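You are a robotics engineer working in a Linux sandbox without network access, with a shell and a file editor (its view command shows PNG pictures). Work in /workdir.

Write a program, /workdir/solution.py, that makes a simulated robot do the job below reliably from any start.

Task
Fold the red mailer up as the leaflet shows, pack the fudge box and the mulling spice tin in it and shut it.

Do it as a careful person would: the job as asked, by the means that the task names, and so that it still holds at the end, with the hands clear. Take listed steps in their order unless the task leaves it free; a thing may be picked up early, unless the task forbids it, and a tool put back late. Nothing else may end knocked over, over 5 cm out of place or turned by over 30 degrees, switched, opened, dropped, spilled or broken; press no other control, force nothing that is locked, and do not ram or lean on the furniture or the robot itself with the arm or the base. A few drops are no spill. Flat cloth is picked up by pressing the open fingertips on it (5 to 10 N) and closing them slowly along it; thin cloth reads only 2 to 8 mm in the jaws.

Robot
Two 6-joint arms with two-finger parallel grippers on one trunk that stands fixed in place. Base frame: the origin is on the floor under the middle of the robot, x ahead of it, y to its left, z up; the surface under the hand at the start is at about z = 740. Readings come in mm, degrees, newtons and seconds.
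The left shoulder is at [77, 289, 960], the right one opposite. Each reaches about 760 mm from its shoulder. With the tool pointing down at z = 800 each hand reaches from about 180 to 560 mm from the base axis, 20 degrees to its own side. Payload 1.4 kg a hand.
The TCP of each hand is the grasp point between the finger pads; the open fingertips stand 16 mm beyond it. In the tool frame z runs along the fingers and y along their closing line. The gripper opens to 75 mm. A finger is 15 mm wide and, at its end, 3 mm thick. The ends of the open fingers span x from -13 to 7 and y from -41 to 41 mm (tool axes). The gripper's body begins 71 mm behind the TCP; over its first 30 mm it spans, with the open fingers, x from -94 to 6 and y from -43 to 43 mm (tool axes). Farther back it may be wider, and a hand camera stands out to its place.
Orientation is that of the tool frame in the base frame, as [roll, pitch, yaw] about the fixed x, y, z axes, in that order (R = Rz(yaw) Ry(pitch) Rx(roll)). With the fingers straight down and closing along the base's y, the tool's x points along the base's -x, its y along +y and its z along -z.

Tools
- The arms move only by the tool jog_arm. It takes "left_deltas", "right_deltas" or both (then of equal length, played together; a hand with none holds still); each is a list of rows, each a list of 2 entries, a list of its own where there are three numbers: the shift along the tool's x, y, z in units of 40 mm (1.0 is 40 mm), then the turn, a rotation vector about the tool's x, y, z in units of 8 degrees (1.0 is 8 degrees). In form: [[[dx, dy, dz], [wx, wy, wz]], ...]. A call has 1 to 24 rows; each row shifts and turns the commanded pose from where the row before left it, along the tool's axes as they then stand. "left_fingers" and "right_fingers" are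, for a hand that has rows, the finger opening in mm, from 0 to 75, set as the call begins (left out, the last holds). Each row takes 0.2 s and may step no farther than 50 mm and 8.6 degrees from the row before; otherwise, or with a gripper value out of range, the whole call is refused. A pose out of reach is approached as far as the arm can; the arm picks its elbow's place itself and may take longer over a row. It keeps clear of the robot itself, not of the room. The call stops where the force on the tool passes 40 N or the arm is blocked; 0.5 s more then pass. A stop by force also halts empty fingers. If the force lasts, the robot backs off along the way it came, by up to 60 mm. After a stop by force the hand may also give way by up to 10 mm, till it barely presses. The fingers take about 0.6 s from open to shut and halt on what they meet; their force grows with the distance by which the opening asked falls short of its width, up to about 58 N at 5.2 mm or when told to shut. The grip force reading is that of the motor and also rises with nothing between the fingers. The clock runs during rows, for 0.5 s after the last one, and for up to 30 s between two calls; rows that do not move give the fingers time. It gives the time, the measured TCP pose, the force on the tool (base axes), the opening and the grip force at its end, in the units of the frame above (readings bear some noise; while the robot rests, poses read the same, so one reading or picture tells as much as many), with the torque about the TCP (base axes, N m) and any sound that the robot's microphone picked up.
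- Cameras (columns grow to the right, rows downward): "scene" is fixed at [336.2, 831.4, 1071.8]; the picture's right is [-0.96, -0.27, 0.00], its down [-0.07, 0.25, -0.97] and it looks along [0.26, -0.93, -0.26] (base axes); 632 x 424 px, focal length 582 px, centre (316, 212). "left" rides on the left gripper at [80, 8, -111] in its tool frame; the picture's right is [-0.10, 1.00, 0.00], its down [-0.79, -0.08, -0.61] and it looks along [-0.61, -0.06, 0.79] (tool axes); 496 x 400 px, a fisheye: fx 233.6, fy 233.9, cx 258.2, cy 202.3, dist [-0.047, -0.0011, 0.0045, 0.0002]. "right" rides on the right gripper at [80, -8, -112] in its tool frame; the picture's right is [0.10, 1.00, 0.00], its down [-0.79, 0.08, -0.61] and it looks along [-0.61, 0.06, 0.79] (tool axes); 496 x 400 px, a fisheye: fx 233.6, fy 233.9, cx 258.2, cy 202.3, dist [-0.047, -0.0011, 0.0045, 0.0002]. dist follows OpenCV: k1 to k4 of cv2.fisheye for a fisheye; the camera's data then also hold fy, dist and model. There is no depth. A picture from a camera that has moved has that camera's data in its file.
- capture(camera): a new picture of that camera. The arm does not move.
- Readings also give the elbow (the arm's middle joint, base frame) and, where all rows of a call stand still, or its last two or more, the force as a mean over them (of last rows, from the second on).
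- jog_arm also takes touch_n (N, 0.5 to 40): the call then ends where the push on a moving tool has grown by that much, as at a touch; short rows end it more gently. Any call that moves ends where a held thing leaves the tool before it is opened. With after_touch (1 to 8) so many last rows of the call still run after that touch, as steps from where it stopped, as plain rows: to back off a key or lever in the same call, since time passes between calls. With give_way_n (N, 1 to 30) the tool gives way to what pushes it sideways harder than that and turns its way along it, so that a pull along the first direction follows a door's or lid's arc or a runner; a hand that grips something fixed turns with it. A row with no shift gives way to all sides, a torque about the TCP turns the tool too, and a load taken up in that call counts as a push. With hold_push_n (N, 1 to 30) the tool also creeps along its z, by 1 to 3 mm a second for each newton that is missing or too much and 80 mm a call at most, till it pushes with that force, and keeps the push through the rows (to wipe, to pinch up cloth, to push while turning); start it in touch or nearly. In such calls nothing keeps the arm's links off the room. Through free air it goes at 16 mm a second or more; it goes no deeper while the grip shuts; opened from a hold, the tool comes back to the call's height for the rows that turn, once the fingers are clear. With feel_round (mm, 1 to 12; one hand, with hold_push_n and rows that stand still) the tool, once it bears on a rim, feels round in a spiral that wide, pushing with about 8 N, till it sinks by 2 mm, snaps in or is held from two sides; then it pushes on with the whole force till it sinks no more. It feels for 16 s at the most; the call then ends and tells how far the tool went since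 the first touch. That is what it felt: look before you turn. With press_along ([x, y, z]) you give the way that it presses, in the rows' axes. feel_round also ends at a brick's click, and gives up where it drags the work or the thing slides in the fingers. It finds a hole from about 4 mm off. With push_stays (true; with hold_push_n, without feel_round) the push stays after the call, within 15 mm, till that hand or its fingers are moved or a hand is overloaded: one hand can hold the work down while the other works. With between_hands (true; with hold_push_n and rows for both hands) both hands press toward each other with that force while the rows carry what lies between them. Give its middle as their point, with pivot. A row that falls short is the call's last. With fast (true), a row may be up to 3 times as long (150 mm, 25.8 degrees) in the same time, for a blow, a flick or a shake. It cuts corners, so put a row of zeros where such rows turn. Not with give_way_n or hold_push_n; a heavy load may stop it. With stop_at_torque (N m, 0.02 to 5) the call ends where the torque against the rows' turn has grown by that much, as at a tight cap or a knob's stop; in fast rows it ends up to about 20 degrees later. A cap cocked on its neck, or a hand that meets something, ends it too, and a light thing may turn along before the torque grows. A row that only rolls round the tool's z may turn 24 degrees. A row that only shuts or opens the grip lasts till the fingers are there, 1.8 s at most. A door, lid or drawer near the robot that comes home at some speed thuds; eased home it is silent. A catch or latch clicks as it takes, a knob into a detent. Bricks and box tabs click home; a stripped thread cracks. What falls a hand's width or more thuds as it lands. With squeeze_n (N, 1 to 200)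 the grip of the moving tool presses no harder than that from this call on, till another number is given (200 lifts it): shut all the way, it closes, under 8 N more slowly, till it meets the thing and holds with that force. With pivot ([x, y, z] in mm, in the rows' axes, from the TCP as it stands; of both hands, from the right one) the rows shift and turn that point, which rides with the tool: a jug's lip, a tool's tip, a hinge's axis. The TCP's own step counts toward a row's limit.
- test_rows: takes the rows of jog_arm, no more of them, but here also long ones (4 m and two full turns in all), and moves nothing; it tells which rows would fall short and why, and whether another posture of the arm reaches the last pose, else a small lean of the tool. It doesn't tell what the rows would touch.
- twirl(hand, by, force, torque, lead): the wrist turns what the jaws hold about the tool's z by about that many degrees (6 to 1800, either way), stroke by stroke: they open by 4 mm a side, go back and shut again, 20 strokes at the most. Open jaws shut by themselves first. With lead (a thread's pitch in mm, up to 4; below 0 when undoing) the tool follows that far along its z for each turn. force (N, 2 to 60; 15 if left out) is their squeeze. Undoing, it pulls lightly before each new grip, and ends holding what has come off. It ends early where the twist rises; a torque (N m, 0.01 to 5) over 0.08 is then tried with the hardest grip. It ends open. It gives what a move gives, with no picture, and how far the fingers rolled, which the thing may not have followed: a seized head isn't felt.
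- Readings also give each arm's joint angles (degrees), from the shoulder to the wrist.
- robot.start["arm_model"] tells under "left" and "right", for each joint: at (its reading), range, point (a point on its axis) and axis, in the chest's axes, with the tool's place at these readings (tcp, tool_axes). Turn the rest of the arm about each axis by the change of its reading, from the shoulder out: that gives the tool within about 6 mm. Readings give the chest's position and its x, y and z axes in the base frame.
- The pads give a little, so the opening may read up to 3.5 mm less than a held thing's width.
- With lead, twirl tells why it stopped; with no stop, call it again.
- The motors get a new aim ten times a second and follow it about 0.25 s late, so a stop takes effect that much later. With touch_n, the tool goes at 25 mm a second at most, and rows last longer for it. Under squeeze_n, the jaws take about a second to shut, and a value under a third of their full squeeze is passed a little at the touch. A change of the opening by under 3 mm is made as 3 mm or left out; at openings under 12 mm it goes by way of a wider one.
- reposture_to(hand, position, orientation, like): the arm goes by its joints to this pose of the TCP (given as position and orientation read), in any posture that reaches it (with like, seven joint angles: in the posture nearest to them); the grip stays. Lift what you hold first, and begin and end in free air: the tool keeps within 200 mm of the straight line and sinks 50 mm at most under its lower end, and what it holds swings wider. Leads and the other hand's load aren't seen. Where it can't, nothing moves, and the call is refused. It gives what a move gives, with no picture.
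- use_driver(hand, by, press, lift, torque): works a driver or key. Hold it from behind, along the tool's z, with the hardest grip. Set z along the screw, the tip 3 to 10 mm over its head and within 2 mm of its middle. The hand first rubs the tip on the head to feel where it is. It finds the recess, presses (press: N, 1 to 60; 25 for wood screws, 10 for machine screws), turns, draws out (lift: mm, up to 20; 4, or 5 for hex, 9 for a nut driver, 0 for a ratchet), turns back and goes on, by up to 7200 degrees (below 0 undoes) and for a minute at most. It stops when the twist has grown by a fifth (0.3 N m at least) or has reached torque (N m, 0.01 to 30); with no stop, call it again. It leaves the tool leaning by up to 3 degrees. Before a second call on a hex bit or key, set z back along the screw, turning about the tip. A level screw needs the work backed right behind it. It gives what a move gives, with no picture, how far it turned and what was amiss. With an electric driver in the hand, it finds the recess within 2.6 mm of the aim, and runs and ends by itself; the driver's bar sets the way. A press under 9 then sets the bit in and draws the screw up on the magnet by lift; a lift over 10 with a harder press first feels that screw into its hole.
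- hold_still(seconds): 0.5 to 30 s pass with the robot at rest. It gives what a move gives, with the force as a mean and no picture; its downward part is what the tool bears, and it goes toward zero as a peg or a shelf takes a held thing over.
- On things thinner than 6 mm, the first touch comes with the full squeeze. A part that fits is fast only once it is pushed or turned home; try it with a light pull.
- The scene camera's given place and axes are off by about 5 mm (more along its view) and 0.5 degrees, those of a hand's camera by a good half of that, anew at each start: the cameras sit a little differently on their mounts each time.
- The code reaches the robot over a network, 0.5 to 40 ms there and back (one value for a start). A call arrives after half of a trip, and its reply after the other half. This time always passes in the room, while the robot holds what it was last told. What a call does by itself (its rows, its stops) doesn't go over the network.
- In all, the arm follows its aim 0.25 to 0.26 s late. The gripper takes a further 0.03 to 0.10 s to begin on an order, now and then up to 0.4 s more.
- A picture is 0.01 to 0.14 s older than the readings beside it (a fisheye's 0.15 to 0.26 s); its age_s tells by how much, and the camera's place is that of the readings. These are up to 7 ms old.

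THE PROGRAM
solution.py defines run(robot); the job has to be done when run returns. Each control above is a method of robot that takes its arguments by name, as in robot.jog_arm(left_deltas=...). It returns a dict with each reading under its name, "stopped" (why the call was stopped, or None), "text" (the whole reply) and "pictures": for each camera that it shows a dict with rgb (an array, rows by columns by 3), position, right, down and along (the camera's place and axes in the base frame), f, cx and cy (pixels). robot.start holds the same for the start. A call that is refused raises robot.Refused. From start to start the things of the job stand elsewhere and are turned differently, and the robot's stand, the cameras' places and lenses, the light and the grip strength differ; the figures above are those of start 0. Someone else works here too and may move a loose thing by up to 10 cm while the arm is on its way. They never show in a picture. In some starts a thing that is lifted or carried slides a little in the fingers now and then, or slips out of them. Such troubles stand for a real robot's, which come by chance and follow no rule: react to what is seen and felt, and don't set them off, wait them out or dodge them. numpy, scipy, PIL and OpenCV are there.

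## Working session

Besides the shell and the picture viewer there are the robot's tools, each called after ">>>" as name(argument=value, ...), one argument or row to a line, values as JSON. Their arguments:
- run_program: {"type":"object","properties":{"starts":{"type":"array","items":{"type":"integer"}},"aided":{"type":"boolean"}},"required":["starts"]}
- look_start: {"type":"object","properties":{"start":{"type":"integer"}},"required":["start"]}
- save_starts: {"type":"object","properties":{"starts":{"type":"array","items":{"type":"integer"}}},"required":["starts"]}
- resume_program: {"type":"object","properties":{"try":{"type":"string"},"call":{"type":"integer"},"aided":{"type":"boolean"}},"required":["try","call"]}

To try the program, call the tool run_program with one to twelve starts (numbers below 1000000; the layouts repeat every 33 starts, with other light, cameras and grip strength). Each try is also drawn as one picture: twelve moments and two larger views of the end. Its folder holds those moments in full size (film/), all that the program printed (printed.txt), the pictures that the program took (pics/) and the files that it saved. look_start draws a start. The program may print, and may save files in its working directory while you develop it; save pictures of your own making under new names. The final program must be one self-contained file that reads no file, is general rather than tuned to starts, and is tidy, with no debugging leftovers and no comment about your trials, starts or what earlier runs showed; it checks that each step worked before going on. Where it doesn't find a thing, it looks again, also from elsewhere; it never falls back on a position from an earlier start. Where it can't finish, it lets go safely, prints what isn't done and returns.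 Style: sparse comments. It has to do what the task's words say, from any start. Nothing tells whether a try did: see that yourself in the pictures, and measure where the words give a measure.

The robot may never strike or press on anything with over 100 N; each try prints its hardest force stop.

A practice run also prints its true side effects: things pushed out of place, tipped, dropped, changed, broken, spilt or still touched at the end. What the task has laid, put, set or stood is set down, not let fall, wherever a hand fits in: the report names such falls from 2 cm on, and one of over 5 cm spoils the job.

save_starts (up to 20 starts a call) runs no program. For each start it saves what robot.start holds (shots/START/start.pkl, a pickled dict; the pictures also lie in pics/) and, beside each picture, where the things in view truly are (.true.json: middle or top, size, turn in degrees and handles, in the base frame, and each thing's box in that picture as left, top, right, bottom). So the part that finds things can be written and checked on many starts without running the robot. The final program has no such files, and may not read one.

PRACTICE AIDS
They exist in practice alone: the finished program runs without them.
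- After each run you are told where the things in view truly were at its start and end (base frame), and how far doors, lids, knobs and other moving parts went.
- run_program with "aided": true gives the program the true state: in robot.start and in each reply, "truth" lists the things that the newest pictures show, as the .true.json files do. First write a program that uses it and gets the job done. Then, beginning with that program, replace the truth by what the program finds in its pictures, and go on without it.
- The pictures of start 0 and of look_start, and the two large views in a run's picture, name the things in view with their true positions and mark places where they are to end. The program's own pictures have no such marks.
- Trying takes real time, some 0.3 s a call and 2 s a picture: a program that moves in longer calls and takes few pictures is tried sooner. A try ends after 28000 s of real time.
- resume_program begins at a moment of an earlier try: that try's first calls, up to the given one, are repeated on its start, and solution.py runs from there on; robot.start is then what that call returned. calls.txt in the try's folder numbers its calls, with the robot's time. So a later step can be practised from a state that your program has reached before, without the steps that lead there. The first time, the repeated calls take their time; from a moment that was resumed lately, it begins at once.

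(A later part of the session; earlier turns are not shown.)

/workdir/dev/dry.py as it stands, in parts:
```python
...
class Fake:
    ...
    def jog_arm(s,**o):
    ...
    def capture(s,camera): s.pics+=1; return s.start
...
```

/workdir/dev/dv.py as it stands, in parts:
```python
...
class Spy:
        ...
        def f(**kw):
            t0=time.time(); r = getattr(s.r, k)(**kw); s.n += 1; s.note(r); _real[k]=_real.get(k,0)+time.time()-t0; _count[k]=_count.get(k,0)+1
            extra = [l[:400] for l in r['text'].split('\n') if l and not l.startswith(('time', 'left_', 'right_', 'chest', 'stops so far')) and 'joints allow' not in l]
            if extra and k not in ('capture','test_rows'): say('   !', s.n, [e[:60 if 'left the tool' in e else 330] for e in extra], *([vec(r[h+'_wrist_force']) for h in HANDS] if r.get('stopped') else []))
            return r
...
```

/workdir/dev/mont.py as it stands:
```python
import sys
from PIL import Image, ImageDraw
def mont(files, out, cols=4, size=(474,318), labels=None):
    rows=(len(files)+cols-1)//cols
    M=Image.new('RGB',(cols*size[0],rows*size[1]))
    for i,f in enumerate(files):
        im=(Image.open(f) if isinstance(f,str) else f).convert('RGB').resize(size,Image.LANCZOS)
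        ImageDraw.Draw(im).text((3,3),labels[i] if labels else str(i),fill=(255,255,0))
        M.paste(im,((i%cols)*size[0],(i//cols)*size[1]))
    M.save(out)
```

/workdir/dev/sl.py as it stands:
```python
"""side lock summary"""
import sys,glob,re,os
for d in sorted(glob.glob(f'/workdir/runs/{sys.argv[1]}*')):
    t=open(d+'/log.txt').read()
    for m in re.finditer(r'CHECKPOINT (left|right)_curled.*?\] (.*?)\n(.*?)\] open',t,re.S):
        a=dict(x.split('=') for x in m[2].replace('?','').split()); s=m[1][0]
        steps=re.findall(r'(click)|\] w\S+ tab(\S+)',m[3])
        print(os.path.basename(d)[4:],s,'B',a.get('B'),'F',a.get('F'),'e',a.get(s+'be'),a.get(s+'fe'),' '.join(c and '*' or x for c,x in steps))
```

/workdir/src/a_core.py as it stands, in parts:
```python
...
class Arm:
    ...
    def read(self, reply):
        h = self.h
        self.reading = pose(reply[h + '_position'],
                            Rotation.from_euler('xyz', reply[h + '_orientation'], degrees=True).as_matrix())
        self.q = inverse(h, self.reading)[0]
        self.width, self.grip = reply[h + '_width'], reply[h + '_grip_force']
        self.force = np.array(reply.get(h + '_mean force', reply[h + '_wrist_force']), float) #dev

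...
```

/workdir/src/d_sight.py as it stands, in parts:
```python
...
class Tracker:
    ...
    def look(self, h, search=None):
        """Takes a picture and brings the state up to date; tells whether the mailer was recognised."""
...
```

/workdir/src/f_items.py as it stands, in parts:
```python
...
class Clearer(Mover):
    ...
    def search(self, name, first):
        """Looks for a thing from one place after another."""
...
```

```bash
cd /workdir && python dev/sl.py 088; python dev/sl.py 086; grep -n -B2 -A3 -i "stop" runs/090_start33002/calls.txt | head -40; cat runs/090_start33017/printed.txt | head
```

```text
start38 l B 86 F 91 e 90 90 59.9,5.5 71.8,3.5 87.0,2.9 87.0,2.8 87.0,2.8 86.9,2.8 87.0,2.7 * * 85.8,0.6
start38 r B 88 F 90 e 90 90 61.1,5.1 70.5,3.5 * * 86.9,1.6
start40 l B 86 F 91 e 90 90 59.6,5.5 73.3,3.7 85.5,3.1 85.5,3.1 85.7,3.1 87.0,2.9 87.0,2.6 * * 86.0,0.6
start40 r B 88 F 90 e 90 90 60.3,5.2 73.8,3.6 85.4,3.1 87.1,2.8 87.0,2.6 87.0,2.6 86.9,2.4 * * 85.7,0.7
start44 l B 86 F 91 e 90 90 59.7,5.6 73.1,3.6 86.7,2.0 87.1,1.9 * * 87.0,1.8
start44 r B 88 F 91 e 90 90 59.6,5.8 73.9,3.5 * * 87.0,1.4
start51 l B 86 F 91 e 90 90 60.2,5.5 72.2,3.8 87.0,2.9 87.1,2.8 87.0,2.7 87.0,2.7 87.1,2.5 * * 85.9,0.6
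start51 r B 88 F 91 e 90 90 58.1,7.2 74.5,3.5 * * 87.1,1.3
start56 l B 86 F 91 e 90 90 60.4,5.6 71.3,3.5 87.0,2.1 87.0,2.1 87.1,1.9 * * 87.1,1.9
start56 r B 88 F 90 e 90 90 60.4,5.1 73.9,3.5 * * 85.7,1.4
start57 l B 86 F 91 e 90 90 60.7,5.6 71.8,3.5 87.1,2.0 87.1,2.0 * * 87.0,1.7
start57 r B 88 F 90 e 90 90 60.7,5.1 78.6,3.4 * * 86.9,1.8
start59 l B 86 F 91 e 90 90 58.5,6.1 71.3,3.5 * * 87.0,1.6
start59 r B 88 F 91 e 91 90 61.2,4.8 70.7,3.5 73.3,3.4 73.7,3.4 73.8,3.4 73.9,3.5 74.0,3.5 74.7,3.4 75.2,3.4 85.6,3.1 * * 86.5,0.7
start61 l B 86 F 91 e 90 90 61.7,4.7 71.0,3.5 * * 85.8,1.7
start61 r B 88 F 91 e 90 90 62.1,4.3 70.6,3.5 * * 86.9,1.5
start64 l B 86 F 90 e 90 90 61.5,4.6 71.1,3.5 86.9,3.1 87.0,3.0 87.0,2.2 87.0,2.1 * * 87.0,1.8
start64 r B 88 F 90 e 90 90 60.0,5.3 70.6,3.5 * * 87.0,1.7
start65 l B 86 F 91 e 90 90 60.7,5.0 71.3,3.5 84.8,3.1 85.0,3.1 85.1,3.1 86.9,2.9 * * 87.0,1.7
start65 r B 88 F 91 e 90 90 62.0,4.4 70.5,3.5 87.0,2.0 86.9,2.0 * * 87.0,1.8
start66 l B 86 F 91 e 90 90 61.3,5.0 73.6,3.6 86.7,2.4 86.9,2.3 87.0,2.2 87.0,2.2 87.1,2.1 * * 86.9,0.7
start66 r B 88 F 91 e 90 90 60.0,6.2 70.9,3.5 87.0,2.0 87.1,2.0 * * 87.1,1.9
start86 l B 86 F 90 e 90 90 59.4,5.7 73.6,3.5 87.0,2.7 87.1,2.6 87.1,2.5 87.1,2.5 86.9,2.4 * * 85.7,0.6
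start86 r B 88 F 90 e 90 90 59.9,6.2 73.9,3.5 * * 87.0,1.8
start34 l B 85 F 91 e 90 90 60.9,5.5 74.0,3.5 86.6,2.7 87.0,2.5 87.0,2.3 87.0,2.3 * * 87.0,1.7
start34 r B 88 F 90 e 90 90 58.8,6.8 71.9,3.5 * * 86.9,1.7
start35 l B 86 F 91 e 90 90 59.3,5.9 73.4,3.6 86.8,2.6 87.0,2.2 * * 87.0,1.2
start35 r B 88 F 90 e 90 90 61.1,5.6 74.8,3.5 * * 86.8,1.9
start41 l B 84 F 91 e 89 90 59.6,9.3 74.4,3.5 86.6,2.9 87.0,2.9 87.0,2.8 87.1,2.8 87.0,2.7 * * 85.7,1.0
start41 r B 88 F 91 e 90 90 60.3,5.2 70.9,3.5 85.0,3.1 85.2,3.1 85.3,3.1 85.4,3.1 86.9,2.3 * * 85.8,0.7
start42 l B 86 F 91 e 90 90 61.1,4.8 71.2,3.5 86.9,2.0 86.9,1.9 * * 86.9,0.7
start42 r B 88 F 90 e 90 90 60.2,5.2 70.8,3.5 85.2,3.1 87.0,2.7 87.0,2.6 87.0,2.5 87.0,2.3 * * 85.8,0.7
start46 l B 84 F 91 e 90 90 61.2,5.7 70.7,3.5 84.8,3.1 84.8,3.1 84.9,3.1 87.0,3.0 * * 87.0,1.8
start46 r B 88 F 91 e 90 90 60.1,5.2 71.2,3.5 87.0,2.5 87.1,2.5 86.9,2.4 86.9,2.3 87.0,2.2 * * 85.7,0.7
start47 l B 84 F 91 e 90 90 59.0,6.7 70.8,3.6 85.7,3.1 87.0,3.0 86.9,2.8 87.0,2.7 87.0,2.2 * * 85.7,0.6
start47 r B 88 F 91 e 90 90 60.6,5.2 70.6,3.5 84.5,3.1 84.5,3.1 * * 87.0,1.8
start48 l B 84 F 91 e 90 90 60.3,6.1 71.8,3.5 87.0,3.1 87.0,3.0 87.0,2.7 87.0,2.7 87.0,2.4 * * 85.7,1.2
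start48 r B 88 F 91 e 90 90 60.7,4.9 70.8,3.5 85.7,3.1 86.9,2.8 87.0,2.0 87.0,2.0 * * 87.0,1.9
start49 l B 84 F 91 e 90 90 58.8,6.7 74.5,3.4 87.0,2.7 87.0,2.7 87.0,2.6 87.0,2.6 87.1,2.5 * * 86.4,0.6
start49 r B 88 F 91 e 90 90 60.3,5.2 74.4,3.4 * * 87.0,1.7
start50 l B 85 F 91 e 90 90 60.8,5.3 70.5,3.6 86.9,2.8 87.0,2.8 87.0,2.7 87.0,2.6 86.9,2.4 * * 85.8,0.5
start50 r B 88 F 91 e 90 90 61.0,5.1 70.6,3.5 84.3,3.2 84.5,3.1 84.7,3.1 85.3,3.1 85.7,3.1 * * 86.3,0.7
start53 l B 86 F 90 e 90 90 60.1,5.3 73.9,3.5 87.0,2.9 87.0,2.9 * * 87.0,1.5
start53 r B 88 F 90 e 90 90 59.2,5.9 72.1,3.5 * * 86.9,1.7
start54 l B 86 F 91 e 90 90 62.0,4.4 69.9,3.6 86.9,2.8 86.9,2.4 * * 87.0,1.3
start54 r B 88 F 90 e 90 90 59.3,5.6 71.0,3.5 87.0,2.6 87.0,2.6 * * 86.9,1.0
start55 l B 82 F 91 e 90 90 62.2,8.1 75.1,4.1 87.0,3.2 87.0,3.2 87.0,3.2 87.0,3.2 86.9,3.1 85.4,3.1 86.9,3.0 87.0,3.0 85.5,3.1 85.4,3.1 74.2,4.4 87.0,3.1 86.9,3.1 87.0,2.9 87.0,2.9 86.9,2.8 * * 86.9,1.4
start55 r B 88 F 91 e 90 90 60.7,4.9 70.1,3.6 87.0,2.0 * * 87.1,1.9
The mailer is folded, packed and shut.
```

```bash
cd /workdir && cat src/e_motion.py
```

```text
# ---------------------------------------------------------------- getting about

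UP = np.array([0, 0, 1.])
REST = {h: pose([290, 370 * SIDE[h], 930], DOWN) for h in HANDS}
FAR_LIMIT = 605  # the leaflet's stand leans back from beyond here


def raised(P, dz):
    return pose([0, 0, dz]) @ P


def backed(P, by):
    return P @ pose([0, 0, -by])


def tilted(camera, x=0, y=0):
    """The camera's side toward an azimuth, the fingers tilted by so many degrees toward x and y."""
    return facing(camera, np.degrees(np.arctan2(y, x)), np.hypot(x, y))


def mirrored(s, p, way, point=TIP):
    """A pose given for the mailer's right side, on the side s."""
    camera, x, y = way
    return put([s * p[0], p[1], p[2]], tilted(camera if s > 0 else 180 - camera, s * x, y), point)


def bearing(h, p):
    d = np.asarray(p)[:2] - [60, 300 * SIDE[h]]
    return np.degrees(np.arctan2(d[1], d[0])), norm(d)


def joint_way(h, poses, fine):
    """Poses between these, turning joint by joint while the fingertips go straight."""
    way, qs = [], [inverse(h, P)[0] for P in poses]
    for a, b, P, Q in zip(qs, qs[1:], poses, poses[1:]):
        n = int(max(norm(gap(P, Q)[:3]), 5 * np.abs(b - a).max()) / fine) + 1
        for t in np.arange(1, n) / n:
            J = forward(h, a + (b - a) * t)
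            J[:3, 3] += apply(P, TIP) * (1 - t) + apply(Q, TIP) * t - apply(J, TIP)
            way.append(J)
        way.append(Q)
    return way


class Mover:
    """Moves the hands about the mailer and looks at it."""

    def __init__(self, robot):
        self.hands = Hands(robot)
        self.eye = Tracker(self.hands)
        self.lying = {}

    B = property(lambda self: self.eye.B)
    angles = property(lambda self: self.eye.angles)

    def panel(self, name, **angles):
        return frames({**self.angles, **{k.replace('_', ' '): v for k, v in angles.items()}})[name]

    def obstacles(self):
        unsure = {name: self.eye.doubt(name) for name in CREASES if self.eye.doubt(name) > 3.5}
        points = [apply(self.B, card_dots({name: angle + k * unsure.get(name, 0) for name, angle in self.angles.items()}))
                  for k in ((0, -1, 1) if unsure else (0,))]
        for item in self.lying.values():
            a, b, c = item['size']
            points.append(apply(item['pose'], list(product(np.linspace(-a, a, 12) / 2, np.linspace(-b, b, 5) / 2, [c]))))
        return np.vstack(points)

    def room(self, h, P, opening, points):
        """Least room, in mm or thirds of a degree, that the arm has in this pose."""
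        mate = self.hands.arm[OTHER[h]]
        q, margin = inverse(h, P)
        balls = arm_balls(h, q, opening)
        few, near = points[::6], points[norm(points - apply(P, [0, 0, -90]), axis=1) < 190]
        limit = max([FAR_LIMIT] + [item['pose'][0, 3] + 90 for item in self.lying.values()])
        return min(3 * margin, stand_gap(h, balls) + 8, ball_gap(balls, arm_balls(mate.h, mate.q, mate.width)) + 4,
                   ((balls[:, :3] - [limit, 0, TABLE]) @ unit([-1, 0, .55]) - balls[:, 3]).min() + 10,
                   min(apply(P, corners)[:, 2].min() for corners, _ in hand_hulls(opening)) - TABLE,
                   np.min(hull_gaps(P, opening, near), initial=60), ball_gap(balls[6:16], np.c_[few, np.zeros(len(few))]))

    def travel(self, h, goal, opening=None, want=18):
        """Takes the hand through free air to a pose in the base frame."""
        arm, points = self.hands.arm[h], self.obstacles()
        start, wide = arm.goal, max(arm.width, opening or 0)
        ends = [(apply(P, TIP), self.room(h, P, wide, points) - 1) for P in (start, goal)]

        def lack(route, worst):
            most, skip = 0, 0
            for P in joint_way(h, [start, *route, goal], 12):
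                if (skip := skip - 1) < 0:
                    need = min([want] + [room + .15 * norm(apply(P, TIP) - p) for p, room in ends])
                    spare = self.room(h, P, wide, points) - need
                    most, skip = max(most, -spare), spare // 16
                    if most >= worst:
                        break
            return most

        lift = lambda P, z: raised(P, max(0, TABLE + z - P[2, 3]))
        outs = lambda P: [[], [backed(P, 70)], [lift(P, 110)], [lift(P, 180)], [lift(backed(P, 70), 150)],
                          [backed(P, 70), lift(backed(P, 120), 220)], [lift(backed(P, 70), 290)]]
        routes = [a + middle + b[::-1] for middle in ([], [REST[h]], [raised(REST[h], 80)])
                  for a, b in product(outs(start), outs(goal))]
        length = lambda route: sum(norm(gap(P, Q) * [1, 1, 1, 2, 2, 2]) for P, Q in zip([start, *route], [*route, goal]))
        least, best = np.inf, None
        for route in sorted(routes, key=length):
            if (lacking := lack(route, least)) < least:
                least, best = lacking, route
            if least < 1.5:
                break
        if least > 1.5 or ends[1][1] < 6: say('travel', h, 'lack', round(least), 'ends', round(ends[0][1]), round(ends[1][1])) #dev
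        if least > want - 2:
            raise Trouble('the %s hand finds no clear way' % h)
        if not self.hands.move(**{h: joint_way(h, [start, *best, goal], 38)}, step=45, spin=8.3, squeeze_n=200,
                               fingers={} if opening is None else {h: opening}):
            raise Trouble('the %s hand was stopped on its way' % h)

    def reach(self, h, P, opening=None):
        self.travel(h, self.B @ P, opening)

    def rest(self, *hands):
        for h in hands:
            self.travel(h, REST[h])

    def go(self, h, poses, force=None, point=TIP, opening=None, **options):
        """Moves one hand; poses and forces are in the mailer's frame."""
        poses = [self.B @ P for P in (poses if isinstance(poses, list) else [poses])]
        if force is not None:
            options['force'] = {h: (np.asarray(force, float) @ self.B[:3, :3].T, point)}
        if opening is not None:
            options['fingers'] = {h: opening}
        return self.hands.move(**{h: poses}, **options)

    def at(self, h):
        return inv(self.B) @ self.hands.arm[h].now()

    def aim(self, h):
        return inv(self.B) @ self.hands.arm[h].goal

    def approach(self, h, P, opening):
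        """Goes to a pose near the work, or to the one that a function gives, and takes its bearings from there."""
        wanted = P if callable(P) else lambda: P
        for _ in range(3):
            self.reach(h, wanted(), opening)
            if not self.eye.look(h):
                self.inspect(h)
            elif norm(gap(self.aim(h), wanted())[:3]) < 12:
                return
        self.reach(h, wanted(), opening)

    def viewpoints(self, h, names):
        F, points, arm = frames(self.angles), self.obstacles(), self.hands.arm[h]
        target = apply(self.B, np.mean([apply(F[name], DOTS[name]).mean(0) for name in ('base', *names, *names)], 0))
        azimuth, views = bearing(h, target)[0], [(self.eye.promise(h, arm.goal, names) - .3, arm.goal)]
        for tilt, aside, camera, far in product((15, 35, 55), (-55, -15, 25, 65), (-70, 0, 70), (110, 190)):
            P = put(target, facing(azimuth + 180 + camera, azimuth - SIDE[h] * aside, tilt), (20, 0, far))
            if apply(P, [0, 0, -150])[0] < 520 and self.room(h, P, arm.width, points) > 24:
                views.append((self.eye.promise(h, P, names) + norm(gap(arm.goal, P) * [1, 1, 1, 2, 2, 2]) / 600, P))
        return [P for _, P in sorted(views, key=lambda view: view[0])]

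    def inspect(self, h, search=None, within=2.5):
        """Looks, from one place after another, till the mailer is found and the creases' angles are known."""
        search, tried = dict(search or {}), []
        for _ in range(4):
            for P in self.viewpoints(h, search):
                if all(norm(gap(P, Q) * [1, 1, 1, 2, 2, 2]) > 90 for Q in tried):
                    tried.append(P)
                    with suppress(Trouble):
                        if P is not self.hands.arm[h].goal:
                            self.travel(h, P)
                        break
            if self.eye.look(h, search):
                search = {name: span for name, span in search.items() if self.eye.doubt(name) > within}
                if not search:
                    return
        raise Trouble('the %s cannot be made out' % ' and '.join(search or ['mailer']))
```

```bash
cd /workdir && ls runs/090_start33017; head -5 runs/090_start33017/calls.txt | cut -c1-250; grep -n "13.0" runs/090_start33017/calls.txt | cut -c1-250 | head; wc -l runs/090_start33017/calls.txt; sed -n '/left_curled/,/CHECKPOINT fold_left_side/p' runs/088_start38/log.txt | cut -c1-220
```

```text
calls.txt
film
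film.png
pics
printed.txt
solution.py
1 0.0 s capture
2 2.5 s capture
3 5.0 s jog_arm
4 6.8 s jog_arm
5 9.7 s jog_arm
454 runs/090_start33017/calls.txt
CHECKPOINT left_curled 088_start38 217 t=369 cpu=22 {'cap': (48, 56), 'jog': (169, 615)} [399 0 -89] B=86 F=91 lbe=90 lfe=90 li=48 lo=90 lt=99 L=-14? rbe=86 rfe=90
[218] w36.0/200 tab59.9,5.5 l:[-79 14 10] e[-2 -4 -1] f[0 0 -4] w36.4 | li=57 | [2.3 -0.1 -0.9]
[219] w22.0/200 tab71.8,3.5 l:[-84 15 11] e[0 -3 0] f[0 0 -3] w23.0 g10 | li=83 lt=83 | [2.6 -0.2 -0.9]
   ! 220 ['stopped in row 6 (left hand): the held thing left the tool; '] [1 1 -1] [1 -2 1]
[223] w9.3/200 tab87.0,2.9 l:[-91 16 13] e[-1 -2 2] f[0 0 -3] w9.4 g3 | li=108 lt=72 | [2.8 0.3 -1.1]
[224] w0.0/13 tab87.0,2.8 l:[-92 16 13] e[-1 -2 2] f[0 0 -3] w8.6 g32 |  | [2.8 0.3 -1.1]
[225] w0.0/13 tab87.0,2.8 l:[-92 15 12] e[-2 -3 1] f[0 0 -22] w8.6 g32 |  | [2.8 0.3 -1.1]
[226] w0.0/18 tab86.9,2.8 l:[-91 15 12] e[-1 -3 1] f[0 0 -4] w8.6 g32 |  | [2.8 0.3 -1.1]
[227] w0.0/18 tab87.0,2.7 l:[-93 13 8] e[-3 -5 -3] f[0 0 -28] w8.6 g32 |  | [2.8 0.3 -1.1]
   ! 228 ['heard: click, click']
[228] w13.0/200 tab85.8,0.6 l:[-92 14 8] e[-3 -4 -3] f[0 0 -24] w12.8 | B=88 li=88 lt=92 | [2.9 0.4 -1.2]
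[229] open    l:[-89 15 10] e[1 -3 -1] f[0 0 -22] w17.6 |  | [2.8 0.4 -1.2]
[232] look l ok 258/5/287 s8 d[-3.1 2.7 2.9 0.2 0.4 -0.1]  | [4.2 -1.5 -0.6]
CHECKPOINT fold_left_side 088_start38 232 t=394 cpu=23 {'cap': (49, 57), 'jog': (181, 693), 'rep': (2, 7)} [401 2 -90] B=88 F=90 lbe=90 lfe=90 li=88 lo=90 lt=92 L=-14? rbe=86 rfe=89
```

```bash
cd /workdir && for s in 33017 33002; do echo $s; grep -n -i "repost" runs/090_start$s/calls.txt | cut -d: -f2 | tr '\n' ';' | cut -c1-900; echo; done; cat dev/probe.py
```

```text
33017
226 387.2 s reposture_to;227 388.0 s reposture_to;238 404.7 s reposture_to;239 405.4 s reposture_to;243 411.7 s reposture_to;244 412.4 s reposture_to;290 487.2 s reposture_to;291 487.9 s reposture_to;

33002
245 418.2 s reposture_to;246 418.9 s reposture_to;249 423.3 s reposture_to;250 424.1 s reposture_to;257 434.0 s reposture_to;258 434.8 s reposture_to;290 482.1 s reposture_to;291 482.9 s reposture_to;294 486.2 s reposture_to;295 487.5 s reposture_to;

import cv2
def run(robot):
    s=robot.start; T={}
    for k in ('left_position','left_orientation','left_width','left_wrist_force','right_position','right_orientation','right_width','right_wrist_force','stopped'): print(k[:9],s.get(k),end=' ')
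    print([l[:200] for l in s['text'].split('\n') if l and not l.startswith(('time','left_','right_','chest'))])
    for c in ('scene','left','right'):
        r=robot.capture(camera=c); cv2.imwrite(f'p_{c}.png',r['pictures'][c]['rgb'][:,:,::-1])
        for t in r.get('truth',[]): T[t['name'].replace('red mailer ','')]=t
    m=T.get('red mailer'); print(m and (m['centre'],m['yaw'],m.get('tilt')),{n:round(t['now']) for n,t in T.items() if 'now' in t and abs(t['now'])>1.5})
```

```bash
cd /workdir && sed -n 228,250p runs/090_start33017/calls.txt | tr '\n' ';'; cp dev/probe.py solution.py
```

```text
228 388.9 s jog_arm;229 390.7 s jog_arm;230 392.2 s jog_arm;231 394.0 s jog_arm;232 395.7 s jog_arm;233 397.6 s jog_arm;234 399.2 s jog_arm;235 401.1 s jog_arm;236 403.1 s jog_arm;237 403.9 s jog_arm;238 404.7 s reposture_to;239 405.4 s reposture_to;240 407.2 s jog_arm;241 408.9 s jog_arm;242 410.9 s jog_arm;243 411.7 s reposture_to;244 412.4 s reposture_to;245 413.1 s jog_arm;246 415.1 s jog_arm;247 417.0 s jog_arm;248 421.2 s jog_arm;249 421.2 s capture;250 422.2 s jog_arm;
```

>>> resume_program(
  try="090_start33017",
  call=242,
  aided=true,
)

```text
start 33017: the program ran to its end; ended at 411 s after 3 calls; force stops 1, the hardest at 71 N; side effects: gift box front is still touched; gift box left side is still touched; gift box left inner is still touched; picture: runs/094_start33017/film.png
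truly, at the start (base frame, mm): red mailer middle [406.0, -27.0, 741.0], turned -52.0 degrees; fudge box middle [382.0, 317.0, 749.0], turned 80.0 degrees; red mailer inside top [409.0, -24.0, 743.0], turned -52.0 degrees; mulling spice tin middle [506.0, -385.0, 749.0], turned 130.0 degrees; red mailer left inner wall middle [286.0, 126.0, 741.0], turned to 0.0 degrees (shut 90.0, open 0.0); red mailer left wall top middle [307.0, 99.0, 741.0], turned to 0.0 degrees (shut 90.0, open 0.0); red mailer left outer wall middle [328.0, 72.0, 741.0], turned to -0.0 degrees (shut 90.0, open 0.0); red mailer left back ear middle [403.0, 117.0, 741.0], turned to 0.0 degrees (shut 90.0, open 0.0); red mailer left front ear middle [266.0, 10.0, 741.0], turned to -0.0 degrees (shut 90.0, open 0.0); red mailer left lid wing middle [478.0, 164.0, 741.0], turned to 0.0 degrees (shut 90.0, open 0.0); red mailer back wall middle [475.0, 28.0, 741.0], turned to -0.0 degrees (shut 90.0, open 0.0); red mailer front wall middle [337.0, -81.0, 741.0], turned to 0.0 degrees (shut 90.0, open 0.0); red mailer lid middle [543.0, 81.0, 741.0], turned to -0.0 degrees (shut 90.0, open 0.0); red mailer tuck flap middle [608.0, 132.0, 741.0], turned to -0.0 degrees (shut 90.0, open 0.0); red mailer right back ear middle [545.0, -64.0, 741.0], turned to 0.0 degrees (shut 90.0, open 0.0); red mailer right outer wall middle [483.0, -125.0, 741.0], turned to -0.0 degrees (shut 90.0, open 0.0)
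truly, at the end (base frame, mm): red mailer middle [420.0, -3.0, 742.0], turned -89.0 degrees; fudge box middle [393.0, 483.0, 749.0], turned -180.0 degrees; mulling spice tin middle [402.0, -477.0, 749.0], turned -179.0 degrees; red mailer left outer wall middle [419.0, 91.0, 773.0], turned to 89.7 degrees (shut 90.0, open 0.0); red mailer left inner wall middle [420.0, 84.0, 775.0], turned to 99.6 degrees (shut 90.0, open 0.0); red mailer left front ear middle [386.0, 87.0, 773.0], turned to 89.5 degrees (shut 90.0, open 0.0); red mailer left wall top middle [419.0, 88.0, 805.0], turned to 80.8 degrees (shut 90.0, open 0.0); red mailer left back ear middle [453.0, 88.0, 773.0], turned to 89.5 degrees (shut 90.0, open 0.0); red mailer front wall middle [362.0, -3.0, 773.0], turned to 86.6 degrees (shut 90.0, open 0.0); red mailer right front ear middle [388.0, -93.0, 773.0], turned to 89.4 degrees (shut 90.0, open 0.0); red mailer right back ear middle [455.0, -93.0, 773.0], turned to 88.1 degrees (shut 90.0, open 0.0); red mailer right outer wall middle [422.0, -128.0, 742.0], turned to 0.5 degrees (shut 90.0, open 0.0); red mailer back wall middle [479.0, -2.0, 773.0], turned to 87.0 degrees (shut 90.0, open 0.0); red mailer left lid wing middle [494.0, 104.0, 858.0], turned to 0.0 degrees (shut 90.0, open 0.0); red mailer right wall top middle [422.0, -162.0, 742.0], turned to 0.9 degrees (shut 90.0, open 0.0); red mailer lid middle [495.0, -2.0, 857.0], turned to -12.4 degrees (shut 90.0, open 0.0)
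truly, parts that move: red mailer left inner wall turns from 90 (shut) to 0 (open) degrees: 0 at the start, 0 to 109.6 on the way, 99.6 at the end; red mailer left wall top turns from 90 (shut) to 0 (open) degrees: 0 at the start, -0.1 to 98.1 on the way, 80.8 at the end; red mailer left outer wall turns from 90 (shut) to 0 (open) degrees: -0 at the start, -0 to 90.6 on the way, 89.7 at the end; red mailer left back ear turns from 90 (shut) to 0 (open) degrees: 0 at the start, -77.2 to 161.9 on the way, 89.5 at the end; red mailer left front ear turns from 90 (shut) to 0 (open) degrees: -0 at the start, -10.2 to 172 on the way, 89.5 at the end; red mailer left lid wing turns from 90 (shut) to 0 (open) degrees: 0 at the start, 0 to 0 on the way, 0 at the end; red mailer back wall turns from 90 (shut) to 0 (open) degrees: -0 at the start, -0 to 160.9 on the way, 87 at the end; red mailer front wall turns from 90 (shut) to 0 (open) degrees: 0 at the start, 0 to 142.4 on the way, 86.6 at the end
left_posi [409.3, 88.8, 759.3] left_orie [178.7, 41.1, -179.5] left_widt 9.4 left_wris [2.6, -1.9, 0.3] right_pos [359.9, -44.4, 795.1] right_ori [-176.3, 35.9, -87.8] right_wid 2.4 right_wri [-0.1, -0.2, 0.8] stopped stopped in row 6 (left hand): the held thing left the tool; the commanded pose is now the measured one ["left joints allow a turn about the tool's z of: [50.0, -80.0]", 'heard: click, click', 'stops so far: 1, the hardest at 71 N', 'stopped in row 6 (left hand): the held thing left the tool; the commanded pose is now the measured one']
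([420.0, -3.0, 742.0], -89.0, 0) {'left outer wall': 90, 'left inner wall': 100, 'left front ear': 90, 'left wall top': 81, 'left back ear': 90, 'front wall': 87, 'right front ear': 89, 'right back ear': 88, 'back wall': 87, 'lid': -12}
```

>>> resume_program(
  try="090_start33017",
  call=236,
  aided=true,
)

```text
start 33017: the program ran to its end; ended at 403 s after 3 calls; force stops 0; side effects: gift box front is still touched; gift box left side is still touched; gift box left inner is still touched; picture: runs/095_start33017/film.png
truly, at the start (base frame, mm): red mailer middle [406.0, -27.0, 741.0], turned -52.0 degrees; fudge box middle [382.0, 317.0, 749.0], turned 80.0 degrees; red mailer inside top [409.0, -24.0, 743.0], turned -52.0 degrees; mulling spice tin middle [506.0, -385.0, 749.0], turned 130.0 degrees; red mailer left inner wall middle [286.0, 126.0, 741.0], turned to 0.0 degrees (shut 90.0, open 0.0); red mailer left wall top middle [307.0, 99.0, 741.0], turned to 0.0 degrees (shut 90.0, open 0.0); red mailer left outer wall middle [328.0, 72.0, 741.0], turned to -0.0 degrees (shut 90.0, open 0.0); red mailer left back ear middle [403.0, 117.0, 741.0], turned to 0.0 degrees (shut 90.0, open 0.0); red mailer left front ear middle [266.0, 10.0, 741.0], turned to -0.0 degrees (shut 90.0, open 0.0); red mailer left lid wing middle [478.0, 164.0, 741.0], turned to 0.0 degrees (shut 90.0, open 0.0); red mailer back wall middle [475.0, 28.0, 741.0], turned to -0.0 degrees (shut 90.0, open 0.0); red mailer front wall middle [337.0, -81.0, 741.0], turned to 0.0 degrees (shut 90.0, open 0.0); red mailer lid middle [543.0, 81.0, 741.0], turned to -0.0 degrees (shut 90.0, open 0.0); red mailer tuck flap middle [608.0, 132.0, 741.0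], turned to -0.0 degrees (shut 90.0, open 0.0); red mailer right back ear middle [545.0, -64.0, 741.0], turned to 0.0 degrees (shut 90.0, open 0.0); red mailer right outer wall middle [483.0, -125.0, 741.0], turned to -0.0 degrees (shut 90.0, open 0.0)
truly, at the end (base frame, mm): red mailer middle [422.0, -5.0, 741.0], turned -91.0 degrees; fudge box middle [393.0, 483.0, 749.0], turned -180.0 degrees; mulling spice tin middle [402.0, -477.0, 749.0], turned -179.0 degrees; red mailer left outer wall middle [423.0, 89.0, 773.0], turned to 89.7 degrees (shut 90.0, open 0.0); red mailer left inner wall middle [423.0, 82.0, 775.0], turned to 102.1 degrees (shut 90.0, open 0.0); red mailer left front ear middle [389.0, 86.0, 773.0], turned to 89.5 degrees (shut 90.0, open 0.0); red mailer left wall top middle [423.0, 86.0, 805.0], turned to 78.2 degrees (shut 90.0, open 0.0); red mailer left back ear middle [457.0, 85.0, 773.0], turned to 89.5 degrees (shut 90.0, open 0.0); red mailer front wall middle [363.0, -4.0, 773.0], turned to 85.7 degrees (shut 90.0, open 0.0); red mailer right front ear middle [387.0, -94.0, 773.0], turned to 89.4 degrees (shut 90.0, open 0.0); red mailer right back ear middle [454.0, -96.0, 773.0], turned to 88.1 degrees (shut 90.0, open 0.0); red mailer right outer wall middle [420.0, -130.0, 742.0], turned to 0.4 degrees (shut 90.0, open 0.0); red mailer back wall middle [480.0, -5.0, 773.0], turned to 85.9 degrees (shut 90.0, open 0.0); red mailer left lid wing middle [500.0, 100.0, 857.0], turned to 0.0 degrees (shut 90.0, open 0.0); red mailer right wall top middle [419.0, -164.0, 742.0], turned to 0.9 degrees (shut 90.0, open 0.0); red mailer lid middle [498.0, -6.0, 857.0], turned to -12.4 degrees (shut 90.0, open 0.0)
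truly, parts that move: red mailer left inner wall turns from 90 (shut) to 0 (open) degrees: 0 at the start, 0 to 109.6 on the way, 102.1 at the end; red mailer left wall top turns from 90 (shut) to 0 (open) degrees: 0 at the start, -0.1 to 98.1 on the way, 78.2 at the end; red mailer left outer wall turns from 90 (shut) to 0 (open) degrees: -0 at the start, -0 to 90.6 on the way, 89.7 at the end; red mailer left back ear turns from 90 (shut) to 0 (open) degrees: 0 at the start, -77.2 to 161.9 on the way, 89.5 at the end; red mailer left front ear turns from 90 (shut) to 0 (open) degrees: -0 at the start, -10.2 to 172 on the way, 89.5 at the end; red mailer left lid wing turns from 90 (shut) to 0 (open) degrees: 0 at the start, 0 to 0 on the way, 0 at the end; red mailer back wall turns from 90 (shut) to 0 (open) degrees: -0 at the start, -0 to 160.9 on the way, 85.9 at the end; red mailer front wall turns from 90 (shut) to 0 (open) degrees: 0 at the start, 0 to 142.4 on the way, 85.7 at the end
left_posi [402.1, 90.3, 753.1] left_orie [177.9, 40.1, 178.8] left_widt 9.1 left_wris [-0.4, 0.6, 31.4] right_pos [356.8, -44.7, 793.0] right_ori [-177.3, 35.5, -88.5] right_wid 2.4 right_wri [1.1, -0.7, 10.2] stopped None ["left joints allow a turn about the tool's z of: [160.0, -80.0]"]
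([422.0, -5.0, 741.0], -91.0, 0) {'left outer wall': 90, 'left inner wall': 102, 'left front ear': 90, 'left wall top': 78, 'left back ear': 90, 'front wall': 86, 'right front ear': 89, 'right back ear': 88, 'back wall': 86, 'lid': -12}
```

```bash
cd /workdir
cat > dev/raw.py <<'E'
import numpy as np
from scipy.spatial.transform import Rotation
SH={'front wall':'F','back wall':'B','left outer wall':'lo','left wall top':'lt','left inner wall':'li'}
class Raw:
    def __init__(s,robot): s.robot=robot; s.r=robot.start
    def go(s,tag,wait=4,**kw):
        o={k:v for k,v in kw.items() if k not in ('left','right')}
        for h in ('left','right'):
            v=np.array(kw.get(h,[0]*6),float); R=Rotation.from_euler('xyz',s.r[h+'_orientation'],degrees=True).as_matrix()
            n=3
            o[h+'_deltas']=[[(R.T@v[:3]/40/n).tolist(),(R.T@v[3:]/8/n).tolist()]]*n+[[[0,0,0],[0,0,0]]]*wait
        s.r=r=s.robot.jog_arm(**o); T={}
        for c in ('scene','left'):
            for t in s.robot.capture(camera=c).get('truth',[]): T[t['name'].replace('red mailer ','')]=t
        print(tag,r['left_position'],r['left_wrist_force'],r['left_width'],r['right_position'],r['right_wrist_force'],' '.join(f"{SH[n]}={t['now']:.1f}" for n,t in T.items() if n in SH),T['red mailer']['centre'],[l[:60] for l in r['text'].split('\n') if l.startswith(('heard','stop'))])
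E
cat dev/raw.py - > solution.py <<'E'
def run(robot):
    X=Raw(robot)
    X.go('holder +10',right=[10,0,0,0,0,0])
    X.go('holder +20',right=[10,0,0,0,0,0])
    X.go('ease',left=[0,0,12,0,0,0])
    X.go('open',left_fingers=13,squeeze_n=200)
    X.go('press',left=[0,0,-8,0,0,0])
    X.go('open18',left_fingers=18)
E
```

```text
(no output)
```

>>> resume_program(
  try="090_start33017",
  call=236,
  aided=true,
)

```text
start 33017: the program ran to its end; ended at 415 s after 18 calls; force stops 0; side effects: gift box front is still touched; picture: runs/096_start33017/film.png
truly, at the start (base frame, mm): red mailer middle [406.0, -27.0, 741.0], turned -52.0 degrees; fudge box middle [382.0, 317.0, 749.0], turned 80.0 degrees; red mailer inside top [409.0, -24.0, 743.0], turned -52.0 degrees; mulling spice tin middle [506.0, -385.0, 749.0], turned 130.0 degrees; red mailer left inner wall middle [286.0, 126.0, 741.0], turned to 0.0 degrees (shut 90.0, open 0.0); red mailer left wall top middle [307.0, 99.0, 741.0], turned to 0.0 degrees (shut 90.0, open 0.0); red mailer left outer wall middle [328.0, 72.0, 741.0], turned to -0.0 degrees (shut 90.0, open 0.0); red mailer left back ear middle [403.0, 117.0, 741.0], turned to 0.0 degrees (shut 90.0, open 0.0); red mailer left front ear middle [266.0, 10.0, 741.0], turned to -0.0 degrees (shut 90.0, open 0.0); red mailer left lid wing middle [478.0, 164.0, 741.0], turned to 0.0 degrees (shut 90.0, open 0.0); red mailer back wall middle [475.0, 28.0, 741.0], turned to -0.0 degrees (shut 90.0, open 0.0); red mailer front wall middle [337.0, -81.0, 741.0], turned to 0.0 degrees (shut 90.0, open 0.0); red mailer lid middle [543.0, 81.0, 741.0], turned to -0.0 degrees (shut 90.0, open 0.0); red mailer tuck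 flap middle [608.0, 132.0, 741.0], turned to -0.0 degrees (shut 90.0, open 0.0); red mailer right back ear middle [545.0, -64.0, 741.0], turned to 0.0 degrees (shut 90.0, open 0.0); red mailer right outer wall middle [483.0, -125.0, 741.0], turned to -0.0 degrees (shut 90.0, open 0.0)
truly, at the end (base frame, mm): red mailer middle [421.0, -3.0, 742.0], turned -89.0 degrees; fudge box middle [393.0, 483.0, 749.0], turned -180.0 degrees; mulling spice tin middle [402.0, -477.0, 749.0], turned -179.0 degrees; red mailer left outer wall middle [419.0, 91.0, 773.0], turned to 89.6 degrees (shut 90.0, open 0.0); red mailer left inner wall middle [420.0, 84.0, 775.0], turned to 98.3 degrees (shut 90.0, open 0.0); red mailer left front ear middle [387.0, 87.0, 772.0], turned to 89.5 degrees (shut 90.0, open 0.0); red mailer left back ear middle [452.0, 88.0, 773.0], turned to 89.5 degrees (shut 90.0, open 0.0); red mailer left wall top middle [419.0, 88.0, 805.0], turned to 80.9 degrees (shut 90.0, open 0.0); red mailer front wall middle [364.0, -4.0, 773.0], turned to 88.4 degrees (shut 90.0, open 0.0); red mailer right front ear middle [390.0, -93.0, 772.0], turned to 89.4 degrees (shut 90.0, open 0.0); red mailer right back ear middle [455.0, -93.0, 773.0], turned to 88.1 degrees (shut 90.0, open 0.0); red mailer right outer wall middle [423.0, -128.0, 742.0], turned to 0.4 degrees (shut 90.0, open 0.0); red mailer back wall middle [479.0, -2.0, 773.0], turned to 87.8 degrees (shut 90.0, open 0.0); red mailer left lid wing middle [492.0, 104.0, 858.0], turned to 0.0 degrees (shut 90.0, open 0.0); red mailer right wall top middle [424.0, -162.0, 742.0], turned to 0.9 degrees (shut 90.0, open 0.0); red mailer lid middle [494.0, -1.0, 858.0], turned to -12.4 degrees (shut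 90.0, open 0.0)
truly, parts that move: red mailer left inner wall turns from 90 (shut) to 0 (open) degrees: 0 at the start, 0 to 102.1 on the way, 98.3 at the end; red mailer left wall top turns from 90 (shut) to 0 (open) degrees: 0 at the start, 0 to 80.9 on the way, 80.9 at the end; red mailer left outer wall turns from 90 (shut) to 0 (open) degrees: -0 at the start, -0 to 89.7 on the way, 89.6 at the end; red mailer left back ear turns from 90 (shut) to 0 (open) degrees: 0 at the start, 0 to 89.5 on the way, 89.5 at the end; red mailer left front ear turns from 90 (shut) to 0 (open) degrees: -0 at the start, -0 to 89.5 on the way, 89.5 at the end; red mailer left lid wing turns from 90 (shut) to 0 (open) degrees: 0 at the start, 0 to 0 on the way, 0 at the end; red mailer back wall turns from 90 (shut) to 0 (open) degrees: -0 at the start, -0 to 87.8 on the way, 87.8 at the end; red mailer front wall turns from 90 (shut) to 0 (open) degrees: 0 at the start, 0 to 88.4 on the way, 88.4 at the end
holder +10 [402.1, 90.4, 753.0] [-0.6, 0.0, 32.2] 9.1 [359.2, -45.9, 792.8] [-4.4, -2.8, 11.8] lo=89.7 li=102.0 lt=78.3 F=85.7 B=85.9 [422.0, -4.0, 741.0] []
holder +20 [402.4, 91.1, 753.2] [-1.8, -0.1, 32.5] 9.4 [361.6, -46.9, 792.5] [-6.2, -4.4, 11.7] lo=89.7 li=101.6 lt=78.7 F=85.8 B=85.9 [423.0, -4.0, 741.0] []
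ease [403.6, 91.6, 754.3] [1.4, -0.9, 23.1] 9.1 [361.9, -46.9, 792.6] [-6.1, -3.3, 12.9] lo=89.7 li=100.0 lt=80.4 F=86.2 B=85.9 [423.0, -4.0, 741.0] ['heard: click, click']
open [402.1, 92.3, 752.9] [3.7, -0.5, 23.8] 13.3 [362.5, -46.8, 792.8] [-4.1, -2.3, 12.1] lo=89.7 li=99.2 lt=80.9 F=87.9 B=87.5 [421.0, -3.0, 742.0] []
press [401.1, 93.3, 750.1] [2.7, -0.1, 28.2] 12.9 [362.7, -46.8, 792.8] [-3.1, -1.3, 13.1] lo=89.7 li=99.2 lt=80.9 F=88.2 B=87.7 [421.0, -3.0, 742.0] []
open18 [401.6, 90.4, 750.1] [2.9, -0.5, 27.5] 17.8 [362.9, -46.8, 792.8] [-2.9, -1.4, 13.1] lo=89.6 li=98.3 lt=80.9 F=88.4 B=87.8 [421.0, -3.0, 742.0] []
```

```bash
cd /workdir && ls runs/096_start33017/pics | tail -4; ls runs/096_start33017/film | tail -4; cat dev/v.py
```

```text
293_scene.json
293_scene.png
294_left.json
294_left.png
08_413s.png
09_415s.png
10_415s.png
11_415s.png
import sys,glob,os
sys.path.insert(0,'/workdir/dev')
from mont import mont
from PIL import Image
# usage: v.py run tag1 tag2 ... [crop=l,t,r,b] [cols=n] [w=px]
a=sys.argv[1:]; o=dict(x.split('=') for x in a if '=' in x); a=[x for x in a if '=' not in x]
runs=sorted(glob.glob('/workdir/runs/*'))
d=runs[-1] if a[0]=='-' else [r for r in runs if os.path.basename(r).startswith(a[0])][-1]
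fs=[]
for t in a[1:]: fs+=sorted(glob.glob(f'{d}/{t}_*.png') or glob.glob(f'{d}/{t}.png') or glob.glob(f'{d}/{t}'),key=os.path.getmtime)
ims=[]
for f in fs:
    im=Image.open(f).convert('RGB')
    if 'crop' in o and im.size[0]>600: im=im.crop(tuple(map(int,o['crop'].split(','))))
    if 'hcrop' in o and im.size[0]==496: im=im.crop(tuple(map(int,o['hcrop'].split(','))))
    ims.append(im.point(lambda v:int(255*(v/255)**.75)))
w=int(o.get('w',520)); cols=min(int(o.get('cols',3)),len(ims))
mont(ims,'/workdir/dev/a.png',cols,(w,int(w*ims[0].size[1]/ims[0].size[0])),[os.path.basename(f)[:-4] for f in fs])
```

```bash
cd /workdir && python dev/v.py 096 pics/293_scene pics/294_left film/11_415s cols=3 w=600
```

```text
(no output)
```

View /workdir/dev/a.png

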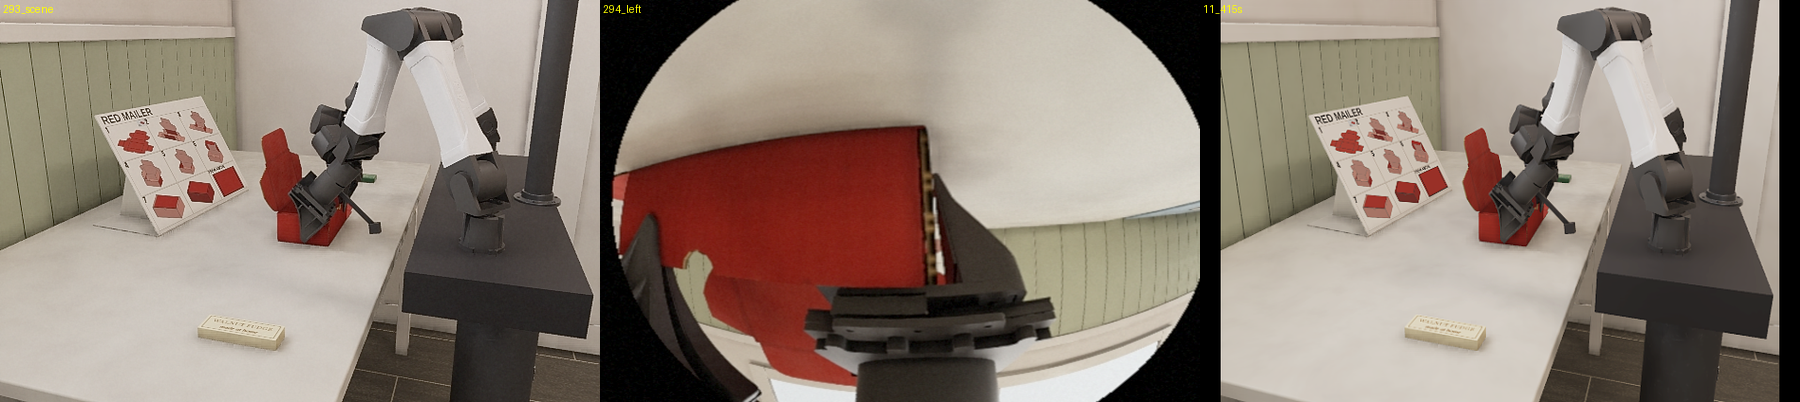

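```bash
cd /workdir && cat > dev/py.py <<'E'
import sys,glob,re,os
for d in sorted(sum([glob.glob(f'/workdir/runs/{a}*') for a in sys.argv[1:]],[])):
    t=open(d+'/log.txt').read(); o=os.path.basename(d)[:3]+' '+os.path.basename(d)[9:]
    for m in re.finditer(r'\] (s15 .*?CHECKPOINT (left|right)_curled.*?\] open.*?\n.*?look.*?\n)',t,re.S):
        L=[l for l in m[1].split('\n') if ' e[' in l]; f=lambda l:(float(re.search(r':\[\S+ (\S+)',l)[1]),float(l.split('|')[-1].split()[1]))
        a=[f(l) for l in L]; lk=re.search(r'look.*d\[(\S+) (\S+)',m[1].split('] open')[1])
        w=[x for x,l in zip(a,L) if '] w' in l or 'open' in l]
        o+=f"  | {m[2][0]} box dy s15 {a[0][1]:.0f} ladder {w[0][1]:.0f}..{w[-1][1]:.0f} tip rel {min(y-b for y,b in w):.0f}..{max(y-b for y,b in w):.0f} z{re.search(r':\S+ \S+ (\S+)\]',L[-1])[1]} look dy {lk and lk[2]}"
    print(o)
E
python dev/py.py 086 088
```

```text
086 34  | l box dy s15 2 ladder 2..4 tip rel -18..15 z12 look dy 3.7  | r box dy s15 1 ladder 1..2 tip rel -16..14 z8 look dy -0.1
086 35  | l box dy s15 3 ladder 3..4 tip rel -18..13 z10 look dy 3.9  | r box dy s15 -0 ladder -0..1 tip rel -15..16 z11 look dy -0.3
086 41  | l box dy s15 10 ladder 10..10 tip rel -24..6 z8 look dy 3.9  | r box dy s15 8 ladder 8..9 tip rel -26..7 z12 look dy -0.4
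086 42  | l box dy s15 1 ladder 1..1 tip rel -17..14 z10 look dy 2.6  | r box dy s15 -1 ladder -1..1 tip rel -14..15 z12 look dy -0.8
086 46  | l box dy s15 4 ladder 4..5 tip rel -20..10 z11 look dy 3.2  | r box dy s15 2 ladder 2..3 tip rel -16..16 z13 look dy 0.0
086 47  | l box dy s15 1 ladder 1..2 tip rel -18..15 z13 look dy 2.4  | r box dy s15 -0 ladder -0..0 tip rel -16..15 z10 look dy 0.2
086 48  | l box dy s15 4 ladder 4..5 tip rel -20..13 z9 look dy 2.3  | r box dy s15 4 ladder 4..5 tip rel -18..13 z13 look dy -0.5
086 49  | l box dy s15 -4 ladder -4..-4 tip rel -14..22 z12 look dy 2.3  | r box dy s15 -5 ladder -5..-4 tip rel -11..20 z12 look dy -0.3
086 50  | l box dy s15 -1 ladder -1..-0 tip rel -14..17 z13 look dy 2.9  | r box dy s15 -2 ladder -2..-1 tip rel -12..17 z11 look dy -0.1
086 53  | l box dy s15 6 ladder 6..7 tip rel -22..11 z11 look dy 2.0  | r box dy s15 6 ladder 6..8 tip rel -20..8 z10 look dy -0.5
086 54  | l box dy s15 4 ladder 4..4 tip rel -19..12 z12 look dy 3.0  | r box dy s15 3 ladder 3..3 tip rel -19..13 z12 look dy -0.3
086 55  | l box dy s15 10 ladder 10..11 tip rel -27..6 z10 look dy 4.1  | r box dy s15 10 ladder 10..11 tip rel -26..3 z8 look dy -0.2
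088 38  | l box dy s15 -0 ladder -0..0 tip rel -18..16 z10 look dy 2.7  | r box dy s15 -0 ladder -0..3 tip rel -15..13 z11 look dy -0.2
088 40  | l box dy s15 9 ladder 9..10 tip rel -24..8 z10 look dy 2.6  | r box dy s15 8 ladder 8..9 tip rel -24..7 z9 look dy -0.3
088 44  | l box dy s15 3 ladder 3..4 tip rel -20..12 z10 look dy 2.4  | r box dy s15 2 ladder 2..2 tip rel -17..14 z10 look dy -0.3
088 51  | l box dy s15 -8 ladder -8..-6 tip rel -10..24 z10 look dy 3.3  | r box dy s15 -10 ladder -10..-10 tip rel -4..26 z10 look dy -0.1
088 56  | l box dy s15 -9 ladder -9..-8 tip rel -6..25 z10 look dy 3.0  | r box dy s15 -9 ladder -9..-7 tip rel -6..24 z12 look dy -0.4
088 57  | l box dy s15 9 ladder 9..10 tip rel -26..6 z11 look dy 2.9  | r box dy s15 7 ladder 7..8 tip rel -22..8 z11 look dy -0.3
088 59  | l box dy s15 -11 ladder -11..-10 tip rel -5..26 z9 look dy 2.5  | r box dy s15 -12 ladder -12..-10 tip rel -4..28 z12 look dy -0.7
088 61  | l box dy s15 6 ladder 6..7 tip rel -21..10 z10 look dy 2.1  | r box dy s15 4 ladder 4..5 tip rel -19..11 z8 look dy -0.3
088 64  | l box dy s15 4 ladder 4..4 tip rel -19..14 z13 look dy 2.2  | r box dy s15 1 ladder 1..3 tip rel -16..13 z7 look dy 0.2
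088 65  | l box dy s15 -0 ladder -0..0 tip rel -16..18 z13 look dy 3.4  | r box dy s15 -4 ladder -4..-1 tip rel -11..16 z13 look dy -0.7
088 66  | l box dy s15 -1 ladder -1..0 tip rel -13..18 z10 look dy 2.5  | r box dy s15 -2 ladder -2..-2 tip rel -12..20 z13 look dy -0.5
088 86  | l box dy s15 8 ladder 8..8 tip rel -23..9 z12 look dy 2.3  | r box dy s15 7 ladder 7..9 tip rel -21..7 z8 look dy -0.6
```

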